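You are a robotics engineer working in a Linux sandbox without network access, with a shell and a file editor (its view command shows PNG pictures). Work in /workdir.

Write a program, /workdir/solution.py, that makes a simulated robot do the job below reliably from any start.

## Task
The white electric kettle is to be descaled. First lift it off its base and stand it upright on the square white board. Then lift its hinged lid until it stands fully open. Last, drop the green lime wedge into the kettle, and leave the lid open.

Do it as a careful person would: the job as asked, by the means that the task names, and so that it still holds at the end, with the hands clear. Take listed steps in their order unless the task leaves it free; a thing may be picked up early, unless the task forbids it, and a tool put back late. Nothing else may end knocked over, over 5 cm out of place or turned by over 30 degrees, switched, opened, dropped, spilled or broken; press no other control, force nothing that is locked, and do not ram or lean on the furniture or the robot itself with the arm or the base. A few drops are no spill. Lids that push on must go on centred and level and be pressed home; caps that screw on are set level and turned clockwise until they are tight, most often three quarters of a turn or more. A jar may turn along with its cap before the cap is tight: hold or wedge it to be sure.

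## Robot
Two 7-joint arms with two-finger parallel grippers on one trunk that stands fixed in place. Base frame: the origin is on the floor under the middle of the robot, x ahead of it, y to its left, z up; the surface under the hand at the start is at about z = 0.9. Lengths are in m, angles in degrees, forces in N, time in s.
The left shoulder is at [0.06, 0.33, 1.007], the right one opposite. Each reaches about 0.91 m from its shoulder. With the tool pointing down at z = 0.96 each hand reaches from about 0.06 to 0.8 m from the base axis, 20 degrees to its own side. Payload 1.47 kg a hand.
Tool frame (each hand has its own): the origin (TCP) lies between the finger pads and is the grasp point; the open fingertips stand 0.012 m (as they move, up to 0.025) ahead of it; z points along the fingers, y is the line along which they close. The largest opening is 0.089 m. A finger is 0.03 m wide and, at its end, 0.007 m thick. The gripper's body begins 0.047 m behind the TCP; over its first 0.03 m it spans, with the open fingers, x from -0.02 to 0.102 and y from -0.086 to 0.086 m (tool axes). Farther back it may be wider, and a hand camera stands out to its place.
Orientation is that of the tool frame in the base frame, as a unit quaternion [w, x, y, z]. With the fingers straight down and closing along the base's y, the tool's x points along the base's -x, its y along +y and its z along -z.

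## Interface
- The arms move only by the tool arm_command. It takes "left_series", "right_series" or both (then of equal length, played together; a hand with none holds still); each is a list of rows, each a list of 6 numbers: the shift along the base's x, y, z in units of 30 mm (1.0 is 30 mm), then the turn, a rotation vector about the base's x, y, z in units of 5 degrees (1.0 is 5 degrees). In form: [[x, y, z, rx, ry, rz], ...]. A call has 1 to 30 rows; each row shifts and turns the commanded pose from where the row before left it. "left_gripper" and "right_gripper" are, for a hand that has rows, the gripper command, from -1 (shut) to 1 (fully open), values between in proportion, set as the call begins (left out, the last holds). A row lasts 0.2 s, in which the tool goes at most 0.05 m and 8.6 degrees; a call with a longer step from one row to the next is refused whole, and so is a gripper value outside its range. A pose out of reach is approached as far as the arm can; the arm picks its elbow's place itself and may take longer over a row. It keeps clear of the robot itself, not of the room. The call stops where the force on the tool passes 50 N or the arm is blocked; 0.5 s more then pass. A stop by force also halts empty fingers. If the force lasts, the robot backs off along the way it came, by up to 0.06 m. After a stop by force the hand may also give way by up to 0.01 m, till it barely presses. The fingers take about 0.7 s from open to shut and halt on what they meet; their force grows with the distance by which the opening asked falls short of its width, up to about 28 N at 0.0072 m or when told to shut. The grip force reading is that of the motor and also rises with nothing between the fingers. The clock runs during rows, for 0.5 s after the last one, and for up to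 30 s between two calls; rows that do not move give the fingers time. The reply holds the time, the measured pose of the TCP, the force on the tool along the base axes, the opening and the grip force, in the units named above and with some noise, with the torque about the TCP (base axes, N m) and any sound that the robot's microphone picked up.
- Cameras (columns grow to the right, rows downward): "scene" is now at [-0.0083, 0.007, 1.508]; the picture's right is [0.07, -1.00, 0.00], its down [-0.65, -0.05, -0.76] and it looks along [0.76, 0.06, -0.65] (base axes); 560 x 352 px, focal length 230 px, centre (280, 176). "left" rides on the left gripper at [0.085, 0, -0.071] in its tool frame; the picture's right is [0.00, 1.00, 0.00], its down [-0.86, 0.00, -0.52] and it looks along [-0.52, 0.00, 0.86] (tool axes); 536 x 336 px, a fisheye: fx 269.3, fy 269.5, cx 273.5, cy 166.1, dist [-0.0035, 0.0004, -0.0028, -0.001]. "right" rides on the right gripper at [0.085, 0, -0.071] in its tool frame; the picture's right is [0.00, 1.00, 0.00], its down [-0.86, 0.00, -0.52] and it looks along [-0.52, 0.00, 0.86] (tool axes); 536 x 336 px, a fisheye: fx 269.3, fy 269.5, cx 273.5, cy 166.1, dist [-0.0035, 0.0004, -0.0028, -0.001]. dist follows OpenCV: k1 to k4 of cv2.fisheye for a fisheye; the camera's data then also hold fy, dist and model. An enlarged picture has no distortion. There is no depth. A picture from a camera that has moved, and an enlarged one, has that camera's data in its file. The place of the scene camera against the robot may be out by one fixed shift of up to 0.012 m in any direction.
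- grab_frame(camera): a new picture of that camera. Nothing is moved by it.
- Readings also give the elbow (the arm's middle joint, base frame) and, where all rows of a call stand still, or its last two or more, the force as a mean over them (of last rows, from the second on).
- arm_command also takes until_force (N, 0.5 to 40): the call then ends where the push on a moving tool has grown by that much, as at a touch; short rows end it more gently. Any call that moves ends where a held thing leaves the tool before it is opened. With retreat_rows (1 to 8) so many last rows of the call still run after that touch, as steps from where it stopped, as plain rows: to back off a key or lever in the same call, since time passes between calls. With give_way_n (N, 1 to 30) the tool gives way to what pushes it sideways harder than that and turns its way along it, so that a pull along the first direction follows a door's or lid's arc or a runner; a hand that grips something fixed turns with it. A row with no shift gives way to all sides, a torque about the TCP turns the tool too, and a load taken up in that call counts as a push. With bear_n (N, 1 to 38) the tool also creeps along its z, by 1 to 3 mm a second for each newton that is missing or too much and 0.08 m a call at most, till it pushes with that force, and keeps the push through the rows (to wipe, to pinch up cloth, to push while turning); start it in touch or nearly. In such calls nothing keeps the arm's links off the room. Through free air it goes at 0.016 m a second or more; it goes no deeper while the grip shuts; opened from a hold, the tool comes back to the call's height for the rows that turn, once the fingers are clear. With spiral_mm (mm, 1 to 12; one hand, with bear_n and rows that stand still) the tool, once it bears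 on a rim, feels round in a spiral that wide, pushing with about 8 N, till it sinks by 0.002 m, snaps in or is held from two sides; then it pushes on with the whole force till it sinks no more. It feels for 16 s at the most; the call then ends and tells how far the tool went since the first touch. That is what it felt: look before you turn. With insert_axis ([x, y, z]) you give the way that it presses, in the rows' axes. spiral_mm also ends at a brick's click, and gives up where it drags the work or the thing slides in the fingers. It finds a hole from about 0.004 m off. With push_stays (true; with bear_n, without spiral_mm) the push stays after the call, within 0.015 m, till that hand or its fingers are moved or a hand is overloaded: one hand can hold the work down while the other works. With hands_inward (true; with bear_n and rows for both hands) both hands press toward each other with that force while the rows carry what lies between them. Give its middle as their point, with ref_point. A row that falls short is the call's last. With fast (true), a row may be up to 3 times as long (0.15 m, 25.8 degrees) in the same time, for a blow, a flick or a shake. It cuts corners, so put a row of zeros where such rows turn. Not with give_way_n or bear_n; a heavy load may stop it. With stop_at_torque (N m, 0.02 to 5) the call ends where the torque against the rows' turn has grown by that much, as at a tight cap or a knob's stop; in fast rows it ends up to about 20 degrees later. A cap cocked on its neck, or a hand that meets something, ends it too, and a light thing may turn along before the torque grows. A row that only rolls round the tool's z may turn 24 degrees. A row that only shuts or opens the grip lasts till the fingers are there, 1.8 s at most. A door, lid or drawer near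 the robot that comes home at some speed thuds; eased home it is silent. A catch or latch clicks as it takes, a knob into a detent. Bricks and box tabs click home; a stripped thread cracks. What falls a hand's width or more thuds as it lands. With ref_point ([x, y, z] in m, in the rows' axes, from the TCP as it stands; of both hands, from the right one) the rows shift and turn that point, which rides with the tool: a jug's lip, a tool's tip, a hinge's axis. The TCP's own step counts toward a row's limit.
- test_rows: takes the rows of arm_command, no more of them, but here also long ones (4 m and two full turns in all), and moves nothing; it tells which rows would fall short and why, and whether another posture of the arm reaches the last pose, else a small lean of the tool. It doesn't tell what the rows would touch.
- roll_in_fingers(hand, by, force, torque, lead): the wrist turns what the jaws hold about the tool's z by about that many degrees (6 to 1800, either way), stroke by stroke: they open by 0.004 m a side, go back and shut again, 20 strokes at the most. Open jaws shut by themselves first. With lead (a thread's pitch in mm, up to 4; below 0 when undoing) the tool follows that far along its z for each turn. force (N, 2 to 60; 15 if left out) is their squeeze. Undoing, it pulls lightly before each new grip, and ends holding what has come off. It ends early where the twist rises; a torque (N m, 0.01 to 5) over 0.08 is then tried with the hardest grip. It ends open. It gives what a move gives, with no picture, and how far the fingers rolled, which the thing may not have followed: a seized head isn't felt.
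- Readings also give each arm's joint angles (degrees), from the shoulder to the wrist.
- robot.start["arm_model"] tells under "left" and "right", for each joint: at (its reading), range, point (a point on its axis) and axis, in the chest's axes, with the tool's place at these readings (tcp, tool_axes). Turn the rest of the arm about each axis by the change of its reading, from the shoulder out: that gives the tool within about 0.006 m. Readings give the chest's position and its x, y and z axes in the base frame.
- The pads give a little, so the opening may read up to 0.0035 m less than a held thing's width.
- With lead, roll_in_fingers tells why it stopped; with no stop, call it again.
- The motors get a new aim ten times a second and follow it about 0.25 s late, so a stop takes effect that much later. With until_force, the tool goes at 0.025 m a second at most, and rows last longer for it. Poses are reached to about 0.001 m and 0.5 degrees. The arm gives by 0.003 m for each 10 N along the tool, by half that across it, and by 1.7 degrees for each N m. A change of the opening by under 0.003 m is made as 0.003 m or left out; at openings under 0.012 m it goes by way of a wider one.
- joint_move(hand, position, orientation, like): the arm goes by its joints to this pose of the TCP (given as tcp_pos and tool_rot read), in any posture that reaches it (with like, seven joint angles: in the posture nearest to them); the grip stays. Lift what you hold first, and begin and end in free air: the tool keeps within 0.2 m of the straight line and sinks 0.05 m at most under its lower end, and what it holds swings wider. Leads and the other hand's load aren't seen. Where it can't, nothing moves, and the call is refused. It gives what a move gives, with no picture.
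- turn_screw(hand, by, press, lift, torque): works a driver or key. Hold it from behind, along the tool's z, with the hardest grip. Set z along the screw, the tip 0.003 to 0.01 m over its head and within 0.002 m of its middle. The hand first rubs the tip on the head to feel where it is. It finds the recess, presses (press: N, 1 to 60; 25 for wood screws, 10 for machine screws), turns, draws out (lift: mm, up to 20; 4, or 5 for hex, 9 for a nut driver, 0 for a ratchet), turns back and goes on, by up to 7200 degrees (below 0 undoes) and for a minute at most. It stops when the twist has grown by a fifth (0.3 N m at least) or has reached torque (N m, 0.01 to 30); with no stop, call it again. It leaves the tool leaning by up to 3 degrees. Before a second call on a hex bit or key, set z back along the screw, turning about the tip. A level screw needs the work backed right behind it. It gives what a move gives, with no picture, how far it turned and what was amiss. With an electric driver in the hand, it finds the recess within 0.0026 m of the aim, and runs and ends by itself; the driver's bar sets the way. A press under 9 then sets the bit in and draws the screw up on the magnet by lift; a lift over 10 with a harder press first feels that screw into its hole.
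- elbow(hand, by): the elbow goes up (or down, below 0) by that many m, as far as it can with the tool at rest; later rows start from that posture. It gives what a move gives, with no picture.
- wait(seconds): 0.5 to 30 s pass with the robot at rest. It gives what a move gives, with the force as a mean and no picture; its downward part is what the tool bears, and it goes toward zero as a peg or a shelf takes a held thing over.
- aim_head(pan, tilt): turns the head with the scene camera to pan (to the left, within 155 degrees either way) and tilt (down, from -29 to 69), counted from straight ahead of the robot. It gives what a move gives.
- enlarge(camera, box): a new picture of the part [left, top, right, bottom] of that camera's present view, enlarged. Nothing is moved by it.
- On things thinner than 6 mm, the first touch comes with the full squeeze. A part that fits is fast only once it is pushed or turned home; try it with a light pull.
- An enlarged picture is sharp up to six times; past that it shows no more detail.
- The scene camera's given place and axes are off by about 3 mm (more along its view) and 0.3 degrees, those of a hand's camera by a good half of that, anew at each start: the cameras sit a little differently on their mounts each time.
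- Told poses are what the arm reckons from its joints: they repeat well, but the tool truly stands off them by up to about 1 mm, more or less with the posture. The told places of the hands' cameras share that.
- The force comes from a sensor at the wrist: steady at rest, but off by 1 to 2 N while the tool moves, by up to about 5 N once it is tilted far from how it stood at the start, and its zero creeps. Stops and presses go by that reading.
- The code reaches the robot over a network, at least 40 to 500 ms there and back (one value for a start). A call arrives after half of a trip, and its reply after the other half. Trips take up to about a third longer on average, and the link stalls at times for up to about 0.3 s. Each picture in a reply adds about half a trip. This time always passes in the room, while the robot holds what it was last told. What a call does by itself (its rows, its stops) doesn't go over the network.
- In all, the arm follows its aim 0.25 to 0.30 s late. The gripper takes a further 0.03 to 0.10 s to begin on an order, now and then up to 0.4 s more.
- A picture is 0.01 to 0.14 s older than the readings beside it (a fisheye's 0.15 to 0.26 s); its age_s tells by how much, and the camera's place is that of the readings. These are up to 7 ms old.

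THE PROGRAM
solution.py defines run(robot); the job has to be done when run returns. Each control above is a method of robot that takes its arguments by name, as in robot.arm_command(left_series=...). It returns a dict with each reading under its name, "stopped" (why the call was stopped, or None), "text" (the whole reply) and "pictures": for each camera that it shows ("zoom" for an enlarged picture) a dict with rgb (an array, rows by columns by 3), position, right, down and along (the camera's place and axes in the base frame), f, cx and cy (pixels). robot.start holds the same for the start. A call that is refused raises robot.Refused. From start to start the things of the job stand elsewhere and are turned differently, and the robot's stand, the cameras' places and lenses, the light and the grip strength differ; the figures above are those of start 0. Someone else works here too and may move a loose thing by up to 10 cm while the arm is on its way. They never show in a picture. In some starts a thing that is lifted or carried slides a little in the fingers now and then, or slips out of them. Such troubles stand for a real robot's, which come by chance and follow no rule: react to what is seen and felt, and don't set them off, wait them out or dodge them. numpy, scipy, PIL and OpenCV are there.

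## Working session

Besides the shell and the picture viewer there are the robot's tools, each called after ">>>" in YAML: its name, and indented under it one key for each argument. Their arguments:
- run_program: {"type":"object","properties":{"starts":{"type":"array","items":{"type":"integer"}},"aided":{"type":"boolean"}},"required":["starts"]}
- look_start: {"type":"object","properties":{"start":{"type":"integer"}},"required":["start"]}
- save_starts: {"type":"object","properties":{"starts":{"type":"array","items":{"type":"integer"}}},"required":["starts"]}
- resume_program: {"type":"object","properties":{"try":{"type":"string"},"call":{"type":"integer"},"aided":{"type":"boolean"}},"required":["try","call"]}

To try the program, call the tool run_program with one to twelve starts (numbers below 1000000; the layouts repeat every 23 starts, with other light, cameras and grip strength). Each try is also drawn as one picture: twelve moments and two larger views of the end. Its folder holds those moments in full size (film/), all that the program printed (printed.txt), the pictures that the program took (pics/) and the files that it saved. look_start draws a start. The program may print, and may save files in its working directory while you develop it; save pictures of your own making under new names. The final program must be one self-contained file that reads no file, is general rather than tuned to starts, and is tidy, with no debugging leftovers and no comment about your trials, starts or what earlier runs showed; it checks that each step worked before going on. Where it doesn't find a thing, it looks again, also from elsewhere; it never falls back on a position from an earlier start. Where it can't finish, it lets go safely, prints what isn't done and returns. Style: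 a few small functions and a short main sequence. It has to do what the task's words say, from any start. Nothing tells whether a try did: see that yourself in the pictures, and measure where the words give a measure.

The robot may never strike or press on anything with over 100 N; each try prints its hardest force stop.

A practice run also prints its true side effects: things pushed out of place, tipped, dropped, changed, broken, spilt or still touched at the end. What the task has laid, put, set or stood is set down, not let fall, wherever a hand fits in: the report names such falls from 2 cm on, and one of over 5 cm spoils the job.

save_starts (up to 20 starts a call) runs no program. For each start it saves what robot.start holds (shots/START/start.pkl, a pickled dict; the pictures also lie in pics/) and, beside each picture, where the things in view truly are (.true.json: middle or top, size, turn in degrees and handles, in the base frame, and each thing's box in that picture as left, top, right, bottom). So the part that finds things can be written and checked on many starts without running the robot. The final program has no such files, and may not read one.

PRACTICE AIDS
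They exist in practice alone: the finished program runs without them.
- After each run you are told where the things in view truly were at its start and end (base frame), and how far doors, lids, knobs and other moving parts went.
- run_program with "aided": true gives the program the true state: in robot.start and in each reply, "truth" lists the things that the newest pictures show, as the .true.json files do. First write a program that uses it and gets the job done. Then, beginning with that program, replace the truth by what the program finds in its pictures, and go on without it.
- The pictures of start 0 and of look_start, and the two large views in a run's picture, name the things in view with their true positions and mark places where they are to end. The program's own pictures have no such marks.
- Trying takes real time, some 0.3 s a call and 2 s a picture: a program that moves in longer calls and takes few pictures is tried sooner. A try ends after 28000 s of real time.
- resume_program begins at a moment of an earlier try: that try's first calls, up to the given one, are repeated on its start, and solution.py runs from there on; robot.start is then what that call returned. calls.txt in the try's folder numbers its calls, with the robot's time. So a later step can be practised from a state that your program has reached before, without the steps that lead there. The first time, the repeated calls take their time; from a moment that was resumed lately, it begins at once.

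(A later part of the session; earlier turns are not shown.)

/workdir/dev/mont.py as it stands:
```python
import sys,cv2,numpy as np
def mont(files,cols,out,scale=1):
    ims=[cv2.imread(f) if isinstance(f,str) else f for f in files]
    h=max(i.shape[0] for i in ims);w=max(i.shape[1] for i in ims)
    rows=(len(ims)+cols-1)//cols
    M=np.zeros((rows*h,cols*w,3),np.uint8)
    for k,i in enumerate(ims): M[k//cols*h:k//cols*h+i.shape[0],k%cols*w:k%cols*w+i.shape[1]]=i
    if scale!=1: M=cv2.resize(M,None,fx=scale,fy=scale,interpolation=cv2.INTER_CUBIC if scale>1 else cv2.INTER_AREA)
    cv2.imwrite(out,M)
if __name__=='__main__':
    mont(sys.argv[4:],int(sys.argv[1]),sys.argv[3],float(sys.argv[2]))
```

```bash
cd /workdir && cat dev/p_vision.py
```

```text
"""Stand the kettle on the board, open its lid and drop the lime wedge into it.

A pose is [x, y, z, yaw, pitch, roll] in metres and degrees. The kettle's own frame has its origin under the
middle of its foot, x toward the handle and z up. Kettle and board are found by laying their outlines on the
edges in the pictures, the lime by its colour.
"""
import itertools

import cv2
import numpy as np
from scipy.spatial.transform import Rotation

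ACROSS, UP = np.array([0., 1., 0.]), np.array([0., 0., 1.])
CIRCLE = np.linspace(0, 360, 61)
COUNTER = 0.90
BOARD_HALF, BOARD_THICK = 0.095, 0.012
BODY_HEIGHTS, BODY_RADII = [0.04, 0.1, 0.145, 0.193], [0.067, 0.063, 0.059, 0.0525]
HANDLE = np.array([[0.055, 0, 0.184], [0.085, 0, 0.185], [0.096, 0, 0.178], [0.1025, 0, 0.165],
                   [0.1076, 0, 0.122], [0.096, 0, 0.089], [0.0816, 0, 0.057], [0.068, 0, 0.047]])
HINGE = np.array([0.049, 0, 0.2005])
RIM, LID_TOP, LID_OPEN = 0.193, 0.2005, 85
LEFT_SHOULDER = np.array([0.06, 0.33, COUNTER])
TRIES = 5


class Setback(Exception):
    """A step went wrong, or what it needs was not seen."""


def need(condition, trouble):
    if not condition:
        raise Setback(trouble)


# ---------------------------------------------------------------- geometry

def flat(azimuth):
    return np.array([np.cos(np.radians(azimuth)), np.sin(np.radians(azimuth)), 0])


def heading(vector):
    return np.degrees(np.arctan2(vector[1], vector[0]))


def turn(axis, angle):
    return Rotation.from_rotvec(np.asarray(axis) * angle, degrees=True).as_matrix()


def aim(azimuth, pitch):
    """Tool axes with the fingers pointing along azimuth and pitch degrees down, the camera on top."""
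    return turn(UP, azimuth) @ turn(ACROSS, pitch) @ np.array([[0, 0, 1], [0, -1, 0], [1, 0, 0]])


def axes(pose):
    return Rotation.from_euler('ZYX', pose[..., 3:], degrees=True).as_matrix()


def place(pose, points):
    return pose[:3] + np.asarray(points) @ axes(pose).T


def ring(radius, height, angles=CIRCLE):
    angles = np.radians(angles)
    return np.stack(np.broadcast_arrays(radius * np.cos(angles), radius * np.sin(angles), height), -1)


def rectangle(near, far, half, height):
    return np.array([[x, y, height] for x, y in ((near, -half), (far, -half), (far, half), (near, half), (near, -half))])


def segments(lines, length):
    """Cut polylines into short pieces: an array of [start, end] pairs."""
    pieces = []
    for line in lines:
        along = np.r_[0, np.cumsum(np.linalg.norm(np.diff(line, axis=0), axis=1))]
        marks = np.linspace(0, along[-1], int(along[-1] / length) + 2)
        points = np.stack([np.interp(marks, along, column) for column in line.T], 1)
        pieces.append(np.stack([points[:-1], points[1:]], 1))
    return np.concatenate(pieces)


# ---------------------------------------------------------------- outlines, seen from an eye in the thing's frame

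def body_radius(height):
    return np.interp(height, BODY_HEIGHTS, BODY_RADII)


def with_lid(points, angle):
    return HINGE + (points - HINGE) @ turn(ACROSS, angle).T


def lid_outline(eye, angle):
    eye = with_lid(eye, -angle)
    near = heading(eye) + np.linspace(-90, 90, 31)
    if eye[2] > LID_TOP:
        lines = [ring(0.05, LID_TOP), ring(0.0525, 0.192, near), rectangle(-0.0345, -0.023, 0.015, 0.2125)]
    else:
        lines = [ring(0.05, LID_TOP - 0.002, near), ring(0.0525, 0.191)]
    return with_lid(segments(lines, 0.004), angle)


def mouth_outline(eye):
    return np.concatenate([segments([ring(0.052, RIM), ring(0.0495, RIM)], 0.004), lid_outline(eye, LID_OPEN)])


def kettle_outline(eye, lid=0):
    height = np.linspace(0.008, RIM, 30)
    radius = body_radius(height)
    graze = (radius - np.gradient(radius, height) * (height - eye[2])) / np.hypot(*eye[:2])
    seen = np.abs(graze) < 1
    lines = [ring(radius[seen], height[seen], heading(eye) + sign * np.degrees(np.arccos(graze[seen])))
             for sign in (1, -1) if seen.sum() > 1]
    side = np.cross(np.gradient(HANDLE, axis=0), HANDLE - eye)
    side *= 0.0115 / np.linalg.norm(side, axis=1, keepdims=True)
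    level = 0.1023 + 0.06 * np.cos(np.radians(CIRCLE))
    gauge = ring(body_radius(level) + 0.001, level, -115 + 15 * np.sin(np.radians(CIRCLE)))
    spout = np.array([[-0.049, 0.02, 0.191], [-0.0727, 0, 0.193], [-0.049, -0.02, 0.191]])
    switch = rectangle(0.0905, 0.1175, 0.011, 0.0255)
    lines += [ring(0.0655, 0.004), HANDLE + side, HANDLE - side, gauge, spout, switch]
    lines += [ring(radius[-1], RIM)] if lid else []
    pieces = np.concatenate([segments(lines, 0.005), lid_outline(eye, lid)])
    middle = pieces.mean(1)[:, None]
    sight = middle + np.linspace(0.004, 0.2, 25)[:, None] * (eye - middle) / np.linalg.norm(eye - middle, axis=2)[..., None]
    x, y, z = np.moveaxis(sight, -1, 0)
    hidden = (np.hypot(x, y) < body_radius(z) - 0.002) & (z > 0) & (z < (RIM if lid else LID_TOP) - 0.001)
    return pieces[~hidden.any(1)]


def board_outline(eye):
    return segments([rectangle(-BOARD_HALF, BOARD_HALF, BOARD_HALF, 0)], 0.008)


# ---------------------------------------------------------------- seeing

class View:
    """A picture with its camera. Places in the picture are complex numbers, column + i * row."""

    def __init__(self, reply, camera):
        picture = reply['pictures'][camera]
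        self.camera, self.rgb, self.eye = camera, np.asarray(picture['rgb'], np.uint8), np.array(picture['position'])
        self.axes = np.array([picture['right'], picture['down'], picture['along']])
        self.lens = [*picture['dist'][::-1], 1] if picture.get('model') == 'fisheye' else None
        self.focal, self.centre = picture['f'], picture['cx'] + 1j * picture['cy']
        self.edges, self.softened = self.find_edges(), {}

    def project(self, points):
        x, y, z = np.moveaxis((points - self.eye) @ self.axes.T, -1, 0)
        if self.lens is None:
            return self.centre + self.focal * (x + 1j * y) / np.maximum(z, 1e-3)
        off = np.hypot(x, y) + 1e-9
        angle = np.arctan2(off, z)
        return self.centre + self.focal * (x + 1j * y) / off * angle * np.polyval(self.lens, np.minimum(angle, 1.3) ** 2)

    def on_plane(self, pixels, height):
        """Where the rays through these pixels meet the level plane at that height."""
        spot = (pixels - self.centre) / self.focal
        if self.lens is not None:
            off = np.abs(spot) + 1e-9
            spot = spot / off * np.tan(off / np.polyval(self.lens, off ** 2))
        rays = np.stack([spot.real, spot.imag, np.ones(spot.shape)], -1) @ self.axes
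        return self.eye + rays * (height - self.eye[2]) / np.minimum(rays[..., 2:], -1e-6)

    def find_edges(self):
        """Thin edges, each as its direction's angle doubled, scaled by how well it stands out from the grain."""
        lab = cv2.cvtColor(self.rgb.astype(np.float32) / 255, cv2.COLOR_RGB2Lab) * np.float32([1, 2, 2])
        lab = cv2.GaussianBlur(lab, (0, 0), 1)
        slope = np.sqrt(((cv2.Sobel(lab, -1, 1, 0) + 1j * cv2.Sobel(lab, -1, 0, 1)) ** 2).sum(2))
        thin = cv2.Canny(np.int16(30 * slope.real), np.int16(30 * slope.imag), 1, 1, L2gradient=True) > 0
        grain = 3.5 * np.percentile(np.abs(slope), 30) + 0.1
        return -slope ** 2 * thin / (np.abs(slope) ** 2 + grain ** 2)

    def match(self, pieces, poses, tolerance):
        """For each pose, how well (0 to 1) the outline lies on edges, within about tolerance (m)."""
        blur = round(max(1, tolerance * self.focal / np.linalg.norm(poses[0, :3] - self.eye)) * 2) / 2
        if blur not in self.softened:
            field = 2.5 * blur * cv2.GaussianBlur(np.dstack([self.edges.real, self.edges.imag]), (0, 0), blur)
            self.softened[blur] = np.float32(field / np.maximum(1, np.linalg.norm(field, axis=2, keepdims=True)))
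        ends = self.project(poses[:, None, :3] + pieces.reshape(-1, 3) @ axes(poses).transpose(0, 2, 1))
        middle, way = (ends[:, 1::2] + ends[:, ::2]) / 2, ends[:, 1::2] - ends[:, ::2] + 1e-9
        edge = cv2.remap(self.softened[blur], np.float32(middle.real), np.float32(middle.imag), cv2.INTER_LINEAR)
        return ((edge[..., 0] + 1j * edge[..., 1]) * np.conj(way) / way).real.mean(1)

    def outline(self, shape, pose):
        return shape((self.eye - pose[:3]) @ axes(pose))


def fit(view, shape, pose, spread):
    """The pose within about spread of the given one that suits the view best, and its match."""
    rng = np.random.default_rng(0)
    start, spread = np.array(pose, float), np.array(spread, float)
    pose, step = start, spread
    for tolerance in np.geomspace(spread[0] / 2, 0.0004, 14):
        tries = pose + step * rng.standard_normal((200, 6))
        tries[0] = pose
        score = view.match(view.outline(shape, pose), tries, tolerance)
        best = np.argsort(0.002 * (((tries - start) / (spread + 1e-9)) ** 2).sum(1) - score)[:16]
        pose, step = tries[best].mean(0), 0.4 * step + 0.6 * tries[best].std(0)
    return pose, score[best].mean()


def search(view, shape, height, yaws, xs=np.arange(0.38, 0.9, 0.1), ys=np.arange(-0.7, 0.71, 0.1)):
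    """Try the shape in each square decimetre of the counter; the likeliest pose and its match."""
    shifts = np.array([[x, y, 0, 0, 0, 0] for x, y in itertools.product(np.arange(-3, 4) / 70, repeat=2)])
    found = []
    for x, y, yaw in itertools.product(xs, ys, yaws):
        poses = shifts + [x, y, height, yaw, 0, 0]
        score = view.match(view.outline(shape, poses.mean(0)), poses, 0.006)
        found.append((score.max(), poses[score.argmax()]))
    found.sort(key=lambda item: -item[0])
    fits = [fit(view, shape, pose, [0.008, 0.008, 0, yaws[1] / 2, 0, 0]) for _, pose in found[:6]]
    return max(fits, key=lambda item: item[1])


def lid_angle(view, kettle):
    """The open mouth looks somewhat like a shut lid, so a match counts for more the higher the angle."""
    def score(angle):
        pieces = view.outline(lambda eye: lid_outline(eye, angle), kettle)
        return view.match(pieces, kettle[None], 0.001)[0] * (60 + angle)
    return max(range(LID_OPEN + 8), key=score)


def green_patches(view):
    """The pixels of each patch that is clearly greener than the picture as a whole, with how green it gets."""
    logs = np.log(cv2.GaussianBlur(view.rgb.astype(np.float32), (3, 3), 0) + 8)
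    green = logs[..., 1] - (logs[..., 0] + logs[..., 2]) / 2
    green -= np.median(green)
    count, labels = cv2.connectedComponents(cv2.medianBlur(np.uint8(green > 0.1), 3))
    for label in range(1, count):
        rows, columns = np.nonzero(labels == label)
        if len(rows) >= 12 and green[rows, columns].max() > 0.16:
            yield columns + 1j * rows, green[rows, columns].max()


def wedges(view):
    """Middle and direction of the long side of each green patch of the wedge's size, the greenest first."""
    found = []
    for pixels, strength in sorted(green_patches(view), key=lambda patch: -patch[1]):
        points = view.on_plane(pixels, COUNTER + 0.006)[:, :2]
        ways = np.linalg.eigh(np.cov(points.T))[1]
        low, high = np.percentile(points @ ways, [1, 99], axis=0)
        (width, length), middle = high - low, ways @ (low + high) / 2
        if 0.01 < width < 0.055 and 0.025 < length < 0.08 and 0.32 < middle[0] < 0.92:
            found.append((np.r_[middle, COUNTER], heading(ways[:, 1])))
    return found
```

```bash
cd /workdir && cat dev/p_motion.py; cat dev/p_dev.py; cat dev/build.sh; cat dev/show.py
```

```text
def board_near(view, spot, reach=0.1):
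    """The board's pose and match, looked for round a spot."""
    around = np.arange(-reach, reach + 0.01, 0.1)
    return search(view, board_outline, COUNTER + BOARD_THICK, range(0, 90, 10), spot[0] + around, spot[1] + around)


def is_on_board(view, kettle):
    board, score = board_near(view, kettle, 0)
    offset = (kettle[:3] - board[:3]) @ axes(board)
    return score > 0.35 and np.abs(offset[:2]).max() < BOARD_HALF - 0.068 and np.hypot(*kettle[4:]) < 5


def is_lime_in(view, kettle):
    floors = [view.on_plane(pixels, kettle[2] + 0.02) - kettle[:3] for pixels, _ in green_patches(view)]
    return any(np.hypot(points[:, 0], points[:, 1]).max() < 0.085 for points in floors)


def overviews(robot):
    """The counter as the head sees it, turned various ways, and then as the hands see it."""
    for camera, pan in (('scene', 0), ('scene', -25), ('scene', 25), ('left', 0), ('right', 0)):
        robot.aim_head(pan=pan, tilt=38)
        robot.wait(seconds=0.5)
        yield View(robot.grab_frame(camera=camera), camera)


def enlarged(robot, view, point, half):
    """A close picture of what lies within about half (m) of a point."""
    middle = view.project(point)
    size = half * view.focal / ((point - view.eye) @ view.axes[2]) * np.array([-1.5, -1, 1.5, 1])
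    box = np.clip([middle.real, middle.imag] * 2 + size, 0, view.rgb.shape[1::-1] * 2)
    return View(robot.enlarge(camera=view.camera, box=[int(edge) for edge in box]), 'zoom')


def find_kettle(robot):
    """The kettle's pose, its lid's angle and whether it stands on the board."""
    for view in overviews(robot):
        kettle, score = search(view, kettle_outline, COUNTER + 0.014, range(0, 360, 30))
        if score < 0.25:
            continue
        close = enlarged(robot, view, kettle[:3] + 0.1 * UP, 0.21)
        fits = [fit(close, kettle_outline, np.r_[kettle[:3], yaw, 0, 0], [0.012, 0.012, 0.005, 12, 2, 2])
                for yaw in range(0, 360, 24)]
        kettle, score = max(fits, key=lambda item: item[1] * len(close.outline(kettle_outline, item[0])) ** 0.5)
        if score > 0.35:
            placed, lid = is_on_board(close, kettle), lid_angle(close, kettle)
            return np.r_[kettle[:2], COUNTER + BOARD_THICK, kettle[3], 0, 0] if placed else kettle, lid, placed
    raise Setback('no upright kettle was seen')


def find_board(robot):
    for view in overviews(robot):
        board, score = search(view, board_outline, COUNTER + BOARD_THICK, range(0, 90, 10))
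        if score > 0.48:
            return board
    raise Setback('the board was not seen')


def find_lime(robot):
    """Where the wedge lies on the counter, or None."""
    return next((middle for view in overviews(robot) for middle, _ in wedges(view)), None)


# ---------------------------------------------------------------- moving

class Arm:
    """One arm with its latest readings, and the pose and posture in which it waits clear of the work."""

    def __init__(self, robot, side, *rest):
        self.robot, self.side, self.rest, self.opening = robot, side, rest, 0.089
        self.read(robot.start)

    def read(self, reply):
        self.pos, self.force = np.array(reply[self.side + '_tcp_pos']), np.array(reply[self.side + '_force'])
        self.rot = Rotation.from_quat(np.roll(reply[self.side + '_tool_rot'], -1)).as_matrix()
        self.width, self.stopped = reply[self.side + '_width'], reply.get('stopped')

    def is_at(self, pos, rot):
        return np.linalg.norm(pos - self.pos) < 0.006 and Rotation.from_matrix(rot @ self.rot.T).magnitude() < np.radians(4)

    def follow(self, path, opening=None, **options):
        """Take the tool through the (position, axes) pairs; tell whether it got to the last."""
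        rows = [[*(b[0] - a[0]) / 0.03, *Rotation.from_matrix(b[1] @ a[1].T).as_rotvec(degrees=True) / 5]
                for a, b in zip([(self.pos, self.rot)] + path, path)]
        if opening is not None:
            self.opening, options[self.side + '_gripper'] = opening, min(1, 2 * opening / 0.089 - 1)
        for first in range(0, len(rows), 30):
            options[self.side + '_series'] = np.array(rows[first:first + 30]).tolist()
            self.read(self.robot.arm_command(**options))
            if self.stopped:
                return False
        return self.is_at(*path[-1])

    def move(self, pos, rot=None, step=0.03, **options):
        """Go straight, by step (m) a row, turning evenly on the way."""
        shift, twist = pos - self.pos, Rotation.from_matrix((self.rot if rot is None else rot) @ self.rot.T).as_rotvec(degrees=True)
        count = int(max(np.linalg.norm(shift) / step, np.linalg.norm(twist) / min(7, 300 * step))) + 1
        shares = np.arange(1, count + 1) / count
        return self.follow([(self.pos + shift * share, turn(twist, share) @ self.rot) for share in shares], **options)

    def go(self, pos, rot=None, **options):
        need(self.move(pos, rot, **options), f'the {self.side} hand did not get where it was sent')

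    def grip(self, opening):
        self.follow([(self.pos, self.rot)] * 5, opening)

    def settle(self):
        self.read(self.robot.wait(seconds=0.5))

    def look(self):
        self.settle()
        return View(self.robot.grab_frame(camera=self.side), self.side)

    def swing(self, pos, rot, posture):
        """Go by the joints into the posture nearest the given one; only for open air."""
        quaternion = np.roll(Rotation.from_matrix(rot).as_quat(), 1).tolist()
        try:
            self.read(self.robot.joint_move(hand=self.side, position=pos.tolist(), orientation=quaternion, like=posture))
        except self.robot.Refused:
            self.go(pos, rot)

    def back_off(self, slack=0.022):
        """Free the fingers of what is between them and draw them out lengthwise."""
        if self.opening == 0:
            self.grip(self.width + slack)
        self.move(self.pos - 0.1 * self.rot[:, 2], step=0.015)

    def let_go(self):
        """Set down whatever is held, and back off."""
        self.settle()
        if self.opening == 0 and self.width > 0.008:
            self.move(np.r_[self.pos[:2], COUNTER], step=0.005, until_force=6)
        if not self.is_at(*self.rest[:2]):
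            self.back_off()

    def park(self):
        if self.pos[2] < 1.05:
            self.move(np.r_[self.pos[:2], 1.05])
        if not self.is_at(*self.rest[:2]):
            self.move(self.rest[0], step=0.04)
            self.swing(*self.rest)
            self.grip(0.089)


# ---------------------------------------------------------------- the kettle onto the board

def refind_kettle(view, kettle, spread, shape=kettle_outline, least=0.3):
    kettle, score = fit(view, shape, kettle, spread)
    need(score > least, 'the kettle is not where it was seen')
    return kettle


def handle_grip(kettle):
    """From the side, one finger through the handle, the pads along its slanting bar."""
    return place(kettle, [0.1056, 0, 0.143]), axes(kettle) @ turn(ACROSS, -4) @ aim(93, 35)


def lift_kettle(hand, kettle):
    """Take the kettle by its handle and lift it clear. Gives its pose and the force reading of the empty hand."""
    pos, rot = handle_grip(kettle)
    hand.go(pos - 0.22 * rot[:, 2] - 0.04 * ACROSS, turn(UP, 17) @ rot)
    for distance, spread in ((0.12, 0.012), (0.06, 0.005)):
        kettle = refind_kettle(hand.look(), kettle, [spread, spread, 0.004, 400 * spread, 1.5, 1.5])
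        pos, rot = handle_grip(kettle)
        hand.go(pos - distance * rot[:, 2], rot, opening=0.048)
    refind_kettle(hand.look(), kettle, [0.003, 0.003, 0.002, 2, 1, 1])
    empty = hand.force[2]
    hand.go(pos, rot, step=0.01, until_force=6)
    hand.grip(0)
    need(0.018 < hand.width < 0.03, 'the handle was missed')
    bar = hand.width
    hand.go(pos + 0.04 * UP, turn(UP, kettle[3]) @ turn(ACROSS, -4.5) @ aim(93, 35), step=0.006)
    need(hand.force[2] < empty - 6, 'the kettle did not come up')
    sag = np.clip((hand.width - bar) * 1400, 0, 12)
    hand.go(hand.pos, turn(flat(kettle[3] + 90), sag) @ hand.rot, step=0.006)
    return np.r_[kettle[:3] + 0.04 * UP, kettle[3], 0, 0], empty


def carry(hand, kettle, spot, yaw):
    """Move the held kettle from its pose to upright with its foot at the spot; gives the new pose."""
    goal = np.r_[spot, yaw, 0, 0]
    change = axes(goal) @ axes(kettle).T
    hand.go(spot + change @ (hand.pos - kettle[:3]), change @ hand.rot, step=0.015)
    need(hand.width > 0.015, 'the kettle slipped out')
    return goal


def move_kettle(robot, left, right, kettle):
    """Draw the kettle forward from between its neighbours, bring it low over the board and set it down."""
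    board = find_board(robot)
    kettle, empty = lift_kettle(right, kettle)
    kettle = carry(right, kettle, [min(kettle[0], board[0] + 0.04), kettle[1] + 0.015, kettle[2]], kettle[3])
    for _ in range(TRIES):
        view = left.look()
        kettle = refind_kettle(view, kettle, [0.012, 0.012, 0.008, 5, 4, 4])
        board, score = board_near(view, board)
        need(score > 0.35, 'the board is not where it was seen')
        if np.linalg.norm(kettle[:2] - board[:2]) < 0.012 and np.hypot(*kettle[4:]) < 4:
            break
        kettle = carry(right, kettle, np.r_[kettle[:2], board[2] + 0.022], kettle[3])
        kettle = carry(right, kettle, board[:3] + 0.018 * UP, -85)
    right.move(right.pos - 0.05 * UP, step=0.003, until_force=8)
    for _ in range(8):
        right.settle()
        if right.force[2] > empty - 3:
            break
        right.move(right.pos - 0.002 * UP)
    need(right.force[2] > empty - 3, 'the board did not take the weight')
    right.back_off()


# ---------------------------------------------------------------- the lid

def tab_grip(kettle, angle, above=0):
    """Square to the lid as it stands at that angle, the fingers astride its tab."""
    pos = with_lid(np.array([-0.0285, 0, LID_TOP + 0.0315 + above]), angle)
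    return place(kettle, pos), axes(kettle) @ turn(ACROSS, angle) @ aim(90, 90)


def open_lid(hand, kettle, angle):
    """Pinch the tab and lead it round the hinge, yielding to any side force, until the lid meets its stop."""
    pos, rot = tab_grip(kettle, angle, 0.055)
    hand.go(np.r_[hand.pos[:2], max(hand.pos[2], pos[2])])
    hand.go(pos, rot, opening=0.032)
    kettle = refind_kettle(hand.look(), kettle, [0.01, 0.01, 0.003, 4, 0.5, 0.5], lambda eye: kettle_outline(eye, angle))
    hand.go(*tab_grip(kettle, angle, 0.015))
    hand.move(*tab_grip(kettle, angle, 0 if angle > 3 else -0.012), step=0.003, until_force=3)
    hand.move(hand.pos - 0.0015 * hand.rot[:, 2])
    hand.grip(0)
    need(0.008 < hand.width < 0.016, 'the tab was missed')
    hand.settle()
    start, rot, rest = hand.pos, hand.rot, hand.force
    spoke, axis = tab_grip(kettle, angle)[0] - place(kettle, HINGE), axes(kettle)[:, 1]
    pivot = start - spoke
    stages = [0] + [stage - angle for stage in (15, 30, 45, 60, 75, LID_OPEN - 2, LID_OPEN + 2) if stage > angle]
    for first, last in zip(stages, stages[1:]):
        hand.follow([(pivot + turn(axis, part) @ spoke, turn(axis, part) @ rot) for part in np.linspace(first, last, 6)[1:]])
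        if hand.stopped or hand.width < 0.008:
            break
        pivot = pivot + 0.00012 * (hand.force - rest)
    hand.back_off(0.008)


# ---------------------------------------------------------------- the lime

def over(spot):
    """The left hand's pose with its camera looking straight down at the spot."""
    azimuth = heading(spot - LEFT_SHOULDER)
    return spot - 0.08 * flat(azimuth) + 0.16 * UP, aim(azimuth, 60)


def wedge_near(view, spot, reach):
    found = [wedge for wedge in wedges(view) if np.linalg.norm(wedge[0] - spot) < reach]
    need(found, 'the lime wedge is not where it was seen')
    return found[0]


def pick_lime(hand, spot):
    """Pinch the wedge across its width from above, leaning outward only where the arm's reach calls for it."""
    hand.go(*over(spot))
    spot, along = wedge_near(hand.look(), spot, 0.15)
    azimuth = heading(spot - LEFT_SHOULDER)
    lean = np.clip((np.linalg.norm(spot - LEFT_SHOULDER) - 0.65) / 0.0045, 0, 35)
    rot = turn(flat(azimuth - 90), lean) @ aim(azimuth + (along - azimuth + 15) % 180 - 15, 90)
    hand.go(*over(spot))
    hand.go(spot + 0.011 * UP - 0.055 * rot[:, 2], rot, opening=0.046)
    spot, lies = wedge_near(hand.look(), spot, 0.012)
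    need(abs(flat(lies) @ flat(along)) > 0.96, 'the lime wedge has turned')
    hand.go(spot + 0.011 * UP - 0.04 * rot[:, 2], rot)
    hand.move(spot + 0.011 * UP + 0.002 * rot[:, 2], step=0.003, until_force=2.5)
    hand.move(hand.pos + 0.002 * UP)
    hand.grip(0)
    hand.go(hand.pos - 0.04 * rot[:, 2], step=0.015)
    hand.go(*over(spot), step=0.025)
    need(hand.width > 0.01, 'the lime wedge was missed')


def mouth_pose(kettle, back):
    """Slanting in from the spout's side, so that the camera clears the lid and looks down into the kettle."""
    rot = turn(UP, kettle[3]) @ aim(0, 42)
    return place(kettle, [-0.016, 0, 0.222]) - back * rot[:, 2], rot


def drop_lime(robot, hand, kettle):
    """Let the wedge, if it is on the counter, fall from just over the mouth; tell whether it is then seen inside."""
    spot = find_lime(robot)
    hand.swing(np.array([0.46, 0.33, 1.14]), aim(0, 60), [0, -38, 0, 136, 0, 52, 0])
    if spot is not None:
        pick_lime(hand, spot)
    pos, rot = mouth_pose(kettle, 0.08)
    source, beside = (hand.pos, hand.rot), (pos - 0.1 * flat(kettle[3]), rot)
    try:
        hand.go(*beside, step=0.025)
        hand.go(pos, rot, step=0.025)
        kettle = refind_kettle(hand.look(), kettle, [0.01, 0.01, 0.002, 4, 0.3, 0.3], mouth_outline, 0.2)
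        hand.go(*mouth_pose(kettle, 0), step=0.01, until_force=5)
    except Setback:
        hand.move(*beside)
        hand.move(*source)
        raise
    hand.grip(0.055)
    inside = is_lime_in(hand.look(), kettle)
    hand.back_off()
    return inside


# ---------------------------------------------------------------- the job

def run(robot):
    """Look at how things stand, do the first step that is still open, and look again until none is."""
    left = Arm(robot, 'left', np.array([0.30, 0.32, 1.28]), aim(-65, 18), [-34, -44, -16, 128, 62, 112, -92])
    right = Arm(robot, 'right', np.array([0.35, -0.48, 1.24]), aim(-10, 45), [-25, -40, 0, 130, 0, 50, 0])
    done = {'kettle on the board': False, 'lid fully open': False, 'lime wedge in the kettle': False}
    placed, opened, dropped = done
    for round_left in range(2 * TRIES, -1, -1):
        try:
            left.park()
            right.park()
            kettle, lid, done[placed] = find_kettle(robot)
            done[opened] = lid > LID_OPEN - 6
            if all(done.values()) or not round_left:
                break
            if not done[placed]:
                move_kettle(robot, left, right, kettle)
            elif not done[opened]:
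                open_lid(right, kettle, lid)
            else:
                done[dropped] = drop_lime(robot, left, kettle)
        except (Setback, robot.Refused) as trouble:
            print('Setback:', trouble)
            left.let_go()
            right.let_go()
    missing = [step for step in done if not done[step]]
    print('Not done: ' + ', '.join(missing) if missing else 'Done.')


# ================= DEV LOGGING (not in the final program)
import pickle, sys
np.set_printoptions(precision=4, suppress=True, linewidth=220, legacy='1.25')
_LOG, _MEM, _DATA, _ZF = [], {}, [], []
def _log(*a): _LOG.append(' '.join(str(x) for x in a))
def _note(L):
    T = L.get('truth', []); T = T if isinstance(T, list) else T['things']
    for t in T:
        if t['name'] in _MEM and t['name'] in ('lime wedge', 'pineapple board', 'electric kettle') and np.linalg.norm(np.array(t['centre']) - _MEM[t['name']]['centre']) > 0.002:
            _log('   TRUE', t['name'], _MEM[t['name']]['centre'], '->', t['centre'], t['yaw'], t['tilt'])
        if t['name'] == 'kettle lid' and abs(t['now'] - _MEM.get('kettle lid', t)['now']) > 1: _log('   TRUE lid', t['now'])
        _MEM[t['name']] = t
def _true():
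    if 'kettle lid' not in _MEM or 'electric kettle' not in _MEM: return np.zeros(6)
    k, l = _MEM['electric kettle'], _MEM['kettle lid']
    c, pv, ax = np.array(k['centre']), np.array(l['pivot']), np.array(l['axis'])
    A = [[0.0235, 0, 0.101], [0, 0.1, 0]]; B = [pv - c, 0.1 * ax]
    if l['now'] < 1: A.append([-0.0535, 0, 0.111]); B.append(np.array(l['handles'][0]) - c)
    R = Rotation.align_vectors(B, A)[0]
    return np.r_[c - R.apply([0.0255, 0, 0.099]), R.as_euler('ZYX', degrees=True)]
def _err(p):
    e = (p - _true()) * [1e3, 1e3, 1e3, 1, 1, 1]; e[3] = (e[3] + 180) % 360 - 180
    return e.round(1) if _MEM else ''
_vi = View.__init__
def _v(self, reply, camera):
    _vi(self, reply, camera); _note(reply); f = sys._getframe(2)
    _DATA.append((f.f_code.co_name, camera, reply['pictures'][camera], dict(_MEM))); _log('  pic', len(_DATA) - 1, camera, f.f_code.co_name)
View.__init__ = _v
_rd = Arm.read
def _r(s, L):
    _rd(s, L); h = s.side; f = sys._getframe(1); names = []
    while f and f.f_code.co_name != '_job' and len(names) < 5: names.append(f.f_code.co_name); f = f.f_back
    names = [n for n in names if n not in ('follow', 'run', 'go', '<module>', '_run_code')][:3]
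    if names[:2] != ['settle', 'look']:
        _log(h[0], L['time_s'], '<'.join(names), s.pos, 'F', s.force, 'w', s.width, L[h + '_finger_force'], 'q', np.round(L[h + '_joint angles']).astype(int), (s.stopped or '')[:110], [l[:120] for l in L['text'].split('\n') if 'reach' in l or 'heard' in l] or '')
Arm.read = _r
_ft = fit
def fit(views, shape, pose, spread):
    r = _ft(views, shape, pose, spread); n = sys._getframe(1).f_code.co_name
    if n == 'refind_kettle': _log('   fit', r[0], round(r[1], 2), 'step', ((r[0] - pose) * [1e3, 1e3, 1e3, 1, 1, 1]).round(1), 'err', _err(r[0]))
    if sys._getframe(2).f_code.co_name == 'find_kettle' and n == '<listcomp>' or n == 'find_kettle': _ZF.append((round(r[1], 2), round(r[0][3] % 360)))
    return r
def _wrap(name):
    f = globals()[name]
    def g(*a, **k):
        r = f(*a, **k); _log('  ', name, r, _err(r[0]) if name == 'find_kettle' else '', sorted(_ZF)[::-1][:7] or ''); _ZF.clear(); return r
    globals()[name] = g
for _n in ('find_kettle', 'find_board', 'find_lime', 'board_near', 'wedge_near', 'is_lime_in'): _wrap(_n)
_pr = print
def print(*a): _pr(*a); _log('PRINT', *a)
_job = run
def run(robot):
    _note(robot.start)
    try: _job(robot)
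    finally:
        open('log.txt', 'w').write('\n'.join(_LOG) + '\n'); pickle.dump(_DATA, open('data.pkl', 'wb'))
#!/bin/sh
cd /workdir
if [ "$1" = final ]; then cat dev/p_vision.py dev/p_motion.py > solution.py; else cat dev/p_vision.py dev/p_motion.py dev/p_dev.py $2 > solution.py; fi
python3 -c "import solution" && wc -l solution.py
import pickle,sys,cv2; sys.path.insert(0,'dev')
from mont import mont
ims=[]
for a in sys.argv[3:]:
    run,idx=a.split(':'); D=pickle.load(open(f'runs/{run}/data.pkl','rb'))
    for i in idx.split(','):
        t,cam,c,T=D[int(i)]; im=c['rgb'][:,:,::-1].copy(); cv2.putText(im,f'{run} {i} {t}',(4,14),0,0.5,(0,0,255),1); ims.append(im)
mont(ims,int(sys.argv[1]),'dev/m1.png',float(sys.argv[2]))
```

```bash
cd /workdir && ls runs; grep -n "pic\|is_lime_in\|PRINT\|find_lime\|TRUE" runs/010_start20/log.txt | cut -c1-200 | head -150
```

```text
003_start0
004_start0
005_start0
006_start0
007_start1
008_start2
008_start3
008_start4
008_start6
008_start7
008_start9
009_start7
010_start19
010_start20
010_start7
9:  pic 0 scene find_kettle
10:  pic 1 zoom find_kettle
13:  pic 2 scene find_board
16:  pic 3 right lift_kettle
19:  pic 4 right lift_kettle
22:  pic 5 right lift_kettle
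29:   TRUE electric kettle [0.804, -0.318, 1.017] -> [0.468, -0.308, 1.056] -119.0 1
30:  pic 6 left move_kettle
35:   TRUE electric kettle [0.468, -0.308, 1.056] -> [0.436, -0.062, 1.023] -85.0 0
36:  pic 7 left move_kettle
48:   TRUE electric kettle [0.436, -0.062, 1.023] -> [0.436, -0.062, 1.011] -86.0 0
49:  pic 8 scene find_kettle
50:  pic 9 zoom find_kettle
55:  pic 10 right open_lid
74:   TRUE lid 84.4
75:  pic 11 scene find_kettle
76:  pic 12 zoom find_kettle
79:  pic 13 scene <genexpr>
80:   find_lime [0.7463 0.2955 0.9   ]  
82:l 134.0 move<pick_lime<drop_lime [0.6669 0.2991 1.0597] F [-0.7  0.4 -0.3] w 0.0888 0.2 q [  1   4   2 108   0  38   0]  
83:  pic 14 left pick_lime
85:l 136.1 move<pick_lime<drop_lime [0.6505 0.3033 1.0594] F [-0.9  0.1 -0.2] w 0.0888 0.0 q [  1   1   2 113   0  36   0]  
86:l 140.5 move<pick_lime<drop_lime [0.7271 0.3002 0.9658] F [ 0.   0.1 -0.2] w 0.0459 0.1 q [  8  38  -8  66   5  72 115]  
87:  pic 15 left pick_lime
89:l 142.6 move<pick_lime<drop_lime [0.724  0.2999 0.9516] F [-0.1  0.  -0.2] w 0.0462 0.0 q [  8  37  -8  69   5  70 115]  
90:l 145.4 move<pick_lime<drop_lime [0.7263 0.3005 0.926 ] F [ 0.3 -0.1  0.6] w 0.0459 0.1 q [  8  38  -8  71   6  66 115] stopped in row 11 (left hand): the force on the tool changed by as much as wa
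91:l 146.2 move<pick_lime<drop_lime [0.7263 0.3006 0.9282] F [ 0.   0.1 -0.1] w 0.0462 0.2 q [  8  38  -8  71   6  66 115]  
92:l 148.2 grip<pick_lime<drop_lime [0.7264 0.3007 0.9286] F [0.6 0.  1.9] w 0.0196 27.6 q [  8  38  -8  71   6  66 115]  
93:l 149.5 move<pick_lime<drop_lime [0.7235 0.3005 0.9671] F [ 0.   0.  -0.5] w 0.0192 27.8 q [  8  37  -9  67   5  72 115]  
94:l 153.8 move<pick_lime<drop_lime [0.6477 0.3043 1.0614] F [-0.8  0.1 -0.1] w 0.0189 27.9 q [  2   0   0 113   0  37   0]  
97:   TRUE lime wedge [0.731, 0.299, 0.911] -> [0.432, 0.015, 1.171] 92.0 51
98:  pic 16 left drop_lime
102:   TRUE lime wedge [0.432, 0.015, 1.171] -> [0.437, -0.069, 0.927] 107.0 0
103:  pic 17 left drop_lime
104:   is_lime_in False  
109:  pic 18 scene find_kettle
110:  pic 19 zoom find_kettle
113:  pic 20 scene <genexpr>
114:  pic 21 scene <genexpr>
115:  pic 22 scene <genexpr>
116:  pic 23 left <genexpr>
117:  pic 24 right <genexpr>
118:   find_lime None  
122:  pic 25 left drop_lime
126:  pic 26 left drop_lime
127:   is_lime_in False  
132:  pic 27 scene find_kettle
133:  pic 28 zoom find_kettle
136:  pic 29 scene <genexpr>
137:  pic 30 scene <genexpr>
138:  pic 31 scene <genexpr>
139:  pic 32 left <genexpr>
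140:  pic 33 right <genexpr>
141:   find_lime None  
145:  pic 34 left drop_lime
149:  pic 35 left drop_lime
150:   is_lime_in False  
155:  pic 36 scene find_kettle
156:  pic 37 zoom find_kettle
159:  pic 38 scene <genexpr>
160:  pic 39 scene <genexpr>
161:  pic 40 scene <genexpr>
162:  pic 41 left <genexpr>
163:   find_lime [ 0.4012 -0.1013  0.9   ]  
165:l 288.9 move<pick_lime<drop_lime [ 0.3519 -0.0377  1.0596] F [-0.7  1.   0.3] w 0.0888 0.0 q [ 30 -24  20 136  14  38 -11]  
166:   TRUE electric kettle [0.436, -0.062, 1.011] -> [0.443, -0.09, 1.011] -74.0 0
167:  pic 42 left pick_lime
168:PRINT Setback: the lime wedge is not where it was seen
175:  pic 43 scene find_kettle
176:  pic 44 zoom find_kettle
179:  pic 45 scene find_board
182:  pic 46 right lift_kettle
185:  pic 47 right lift_kettle
188:  pic 48 right lift_kettle
191:PRINT Setback: the right hand did not get where it was sent
198:   TRUE electric kettle [0.443, -0.09, 1.011] -> [0.446, -0.087, 1.011] -74.0 0
199:  pic 49 scene find_kettle
200:  pic 50 zoom find_kettle
203:  pic 51 scene find_board
206:  pic 52 right lift_kettle
209:  pic 53 right lift_kettle
212:  pic 54 right lift_kettle
215:PRINT Setback: the right hand did not get where it was sent
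222:   TRUE electric kettle [0.446, -0.087, 1.011] -> [0.449, -0.085, 1.011] -73.0 0
223:  pic 55 scene find_kettle
224:  pic 56 zoom find_kettle
227:  pic 57 scene find_board
230:  pic 58 right lift_kettle
233:  pic 59 right lift_kettle
236:  pic 60 right lift_kettle
239:PRINT Setback: the right hand did not get where it was sent
246:   TRUE electric kettle [0.449, -0.085, 1.011] -> [0.453, -0.083, 1.011] -72.0 0
247:  pic 61 scene find_kettle
248:  pic 62 zoom find_kettle
251:  pic 63 scene find_board
254:  pic 64 right lift_kettle
257:  pic 65 right lift_kettle
260:  pic 66 right lift_kettle
263:PRINT Setback: the right hand did not get where it was sent
270:   TRUE electric kettle [0.453, -0.083, 1.011] -> [0.456, -0.081, 1.011] -71.0 0
271:  pic 67 scene find_kettle
272:  pic 68 zoom find_kettle
275:PRINT Not done: kettle on the board, lime wedge in the kettle
```

```bash
cd /workdir && grep -n "pic.*drop_lime" runs/010_start7/log.txt runs/010_start19/log.txt | head -12; python3 dev/show.py 2 1.5 010_start20:16,17,41,18; sed -n 160,196p runs/010_start20/log.txt | cut -c1-260
```

```text
runs/010_start7/log.txt:88:l 143.6 move<pick_lime<drop_lime [0.6101 0.1704 1.0603] F [ 0.1  0.4 -0.1] w 0.0888 0.1 q [  7  -3   9 116   1  36  -1]  
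runs/010_start7/log.txt:91:l 145.9 move<pick_lime<drop_lime [0.608  0.1791 1.0601] F [-0.1  0.3  0.6] w 0.0888 0.0 q [  7  -4   8 117   1  37  -1]  
runs/010_start7/log.txt:92:l 148.3 move<pick_lime<drop_lime [0.6844 0.1571 0.9653] F [-0.1  0.4  0.1] w 0.0459 0.1 q [12 38  6 64 -4 78 43]  
runs/010_start7/log.txt:95:l 150.7 move<pick_lime<drop_lime [0.6864 0.157  0.9515] F [0.  0.1 0.4] w 0.0462 0.0 q [12 38  6 66 -4 76 42]  
runs/010_start7/log.txt:96:l 153.8 move<pick_lime<drop_lime [0.686  0.1571 0.9228] F [-0.2  0.5  0.4] w 0.0462 0.1 q [12 39  6 70 -4 72 42] stopped in row 12 (left hand): the force on the tool changed by as much as was asked; the commanded pose now l 
runs/010_start7/log.txt:97:l 154.6 move<pick_lime<drop_lime [0.6859 0.1567 0.9249] F [0.  0.5 0.2] w 0.0462 0.1 q [12 39  6 69 -4 72 42]  
runs/010_start7/log.txt:98:l 156.7 grip<pick_lime<drop_lime [0.686  0.1567 0.9251] F [0.  0.4 1. ] w 0.0215 20.6 q [12 39  6 69 -4 72 42]  
runs/010_start7/log.txt:99:l 158.0 move<pick_lime<drop_lime [0.6855 0.1562 0.9645] F [ 0.1  0.3 -0.4] w 0.0215 20.8 q [12 38  6 64 -4 78 42]  
runs/010_start7/log.txt:100:l 160.3 move<pick_lime<drop_lime [0.6088 0.1787 1.0596] F [-0.3  0.4 -0.2] w 0.0215 20.6 q [  7  -3   9 117   1  36   0]  
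runs/010_start7/log.txt:104:  pic 17 left drop_lime
runs/010_start7/log.txt:109:  pic 18 left drop_lime
runs/010_start7/log.txt:128:  pic 26 left drop_lime
  pic 39 scene <genexpr>
  pic 40 scene <genexpr>
  pic 41 left <genexpr>
   find_lime [ 0.4012 -0.1013  0.9   ]  
l 285.5 swing<drop_lime [0.4597 0.3296 1.1398] F [-1.2  0.2 -0.1] w 0.0884 0.2 q [  0 -38   0 133   0  55   0]  
l 288.9 move<pick_lime<drop_lime [ 0.3519 -0.0377  1.0596] F [-0.7  1.   0.3] w 0.0888 0.0 q [ 30 -24  20 136  14  38 -11]  
   TRUE electric kettle [0.436, -0.062, 1.011] -> [0.443, -0.09, 1.011] -74.0 0
  pic 42 left pick_lime
PRINT Setback: the lime wedge is not where it was seen
l 291.2 settle<let_go [ 0.3517 -0.0378  1.0598] F [-0.2 -0.1  0. ] w 0.0888 0.0 q [ 30 -24  20 136  14  38 -11]  
l 293.2 move<back_off<let_go [0.3205 0.0017 1.1461] F [-0.1  0.   0.3] w 0.0884 0.0 q [ 31 -36  15 130  14  55 -12]  
r 294.2 settle<let_go [ 0.3498 -0.4802  1.2405] F [0.7 0.2 0. ] w 0.0888 0.0 q [-17 -57 -10 133   4  60 -17]  
l 296.7 move<park [0.2999 0.3204 1.2802] F [-0.2  0.   0. ] w 0.0884 0.2 q [ 29 -52 -20 109   3  97 -37]  
l 298.7 swing<park [0.2996 0.3204 1.2804] F [-0.4  0.4  0.9] w 0.0888 0.1 q [-34 -44 -16 128  62 112 -92]  
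l 300.4 grip<park [0.2999 0.3201 1.2797] F [-0.4  0.3  0.6] w 0.0884 0.0 q [-34 -44 -16 128  62 112 -92]  
  pic 43 scene find_kettle
  pic 44 zoom find_kettle
   board_near (array([ 0.4348, -0.039 ,  0.912 ,  0.1496,  0.    ,  0.    ]), 0.4924416774270957)  [(0.49, 286), (0.49, 285), (0.49, 285), (0.47, 12), (0.47, 12), (0.42, 194), (0.42, 194)]
   find_kettle (array([  0.4374,  -0.0762,   0.9181, 285.5117,  -0.0859,  -0.8376]), 84, False) [  1.6 -10.3   6.2  -0.2   0.1  -0.6] 
  pic 45 scene find_board
   find_board [ 0.4348 -0.0386  0.912   0.0874  0.      0.    ]  
r 313.5 move<lift_kettle<move_kettle [ 0.2958 -0.2652  1.1903] F [ 0.1 -0.2  0.5] w 0.0888 0.0 q [  8 -83  -7 153  18  62 -35]  
  pic 46 right lift_kettle
   fit [  0.4394  -0.0654   0.914  285.1656  -0.2859   0.1049] 0.48 step [ 1.9 10.8 -4.1 -0.3 -0.2  0.9] err [ 3.5  0.5  2.1 -0.6 -0.1  0.3]
r 316.6 move<lift_kettle<move_kettle [ 0.3722 -0.1925  1.1268] F [0.  0.4 0.2] w 0.0485 0.1 q [  3 -72  21 162  28  34 -15]  
  pic 47 right lift_kettle
   fit [  0.4398  -0.0661   0.9135 284.7674  -0.3489   0.1937] 0.46 step [ 0.4 -0.7 -0.5 -0.4 -0.1  0.1] err [ 4.  -0.1  1.6 -1.  -0.1  0.4]
r 319.1 move<lift_kettle<move_kettle [ 0.4188 -0.18    1.0909] F [ 0.8 -0.1  0.1] w 0.0485 0.1 q [  4 -56  25 163  31  17 -17]  
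  pic 48 right lift_kettle
   fit [  0.4396  -0.0645   0.9165 284.2044   0.6947   0.3034] 0.33 step [-0.2  1.5  3.  -0.6  1.   0.1] err [ 3.8  1.4  4.6 -1.6  0.9  0.5]
r 323.7 move<lift_kettle<move_kettle [ 0.4622 -0.1682  1.0605] F [0.  0.1 0.1] w 0.0485 0.0 q [  4 -40  26 161  32   2 -19] stopped in row 6 (right hand): the force on the tool changed by as much as was asked; the commanded pose now l 
PRINT Setback: the right hand did not get where it was sent
l 324.8 settle<let_go [0.2999 0.3201 1.2797] F [-0.2  0.3  0.9] w 0.0888 0.0 q [-34 -44 -16 128  62 112 -92]  
r 325.8 settle<let_go [ 0.4623 -0.1684  1.0607] F [0.1 0.2 0.1] w 0.0485 0.2 q [  4 -40  26 161  32   2 -19]  
r 327.9 move<back_off<let_go [ 0.3819 -0.1892  1.1175] F [0.2 0.2 0. ] w 0.0485 0.1 q [  4 -69  22 164  28  29 -15]  
r 330.1 move<park [ 0.3499 -0.4805  1.2399] F [0.3 0.2 0.3] w 0.0485 0.1 q [ -1 -62 -27 134  10  58 -47]  
r 331.5 swing<park [ 0.3501 -0.4794  1.2397] F [ 0.4  0.1 -0.3] w 0.0485 0.0 q [-18 -57 -10 133   3  60 -17]  
```

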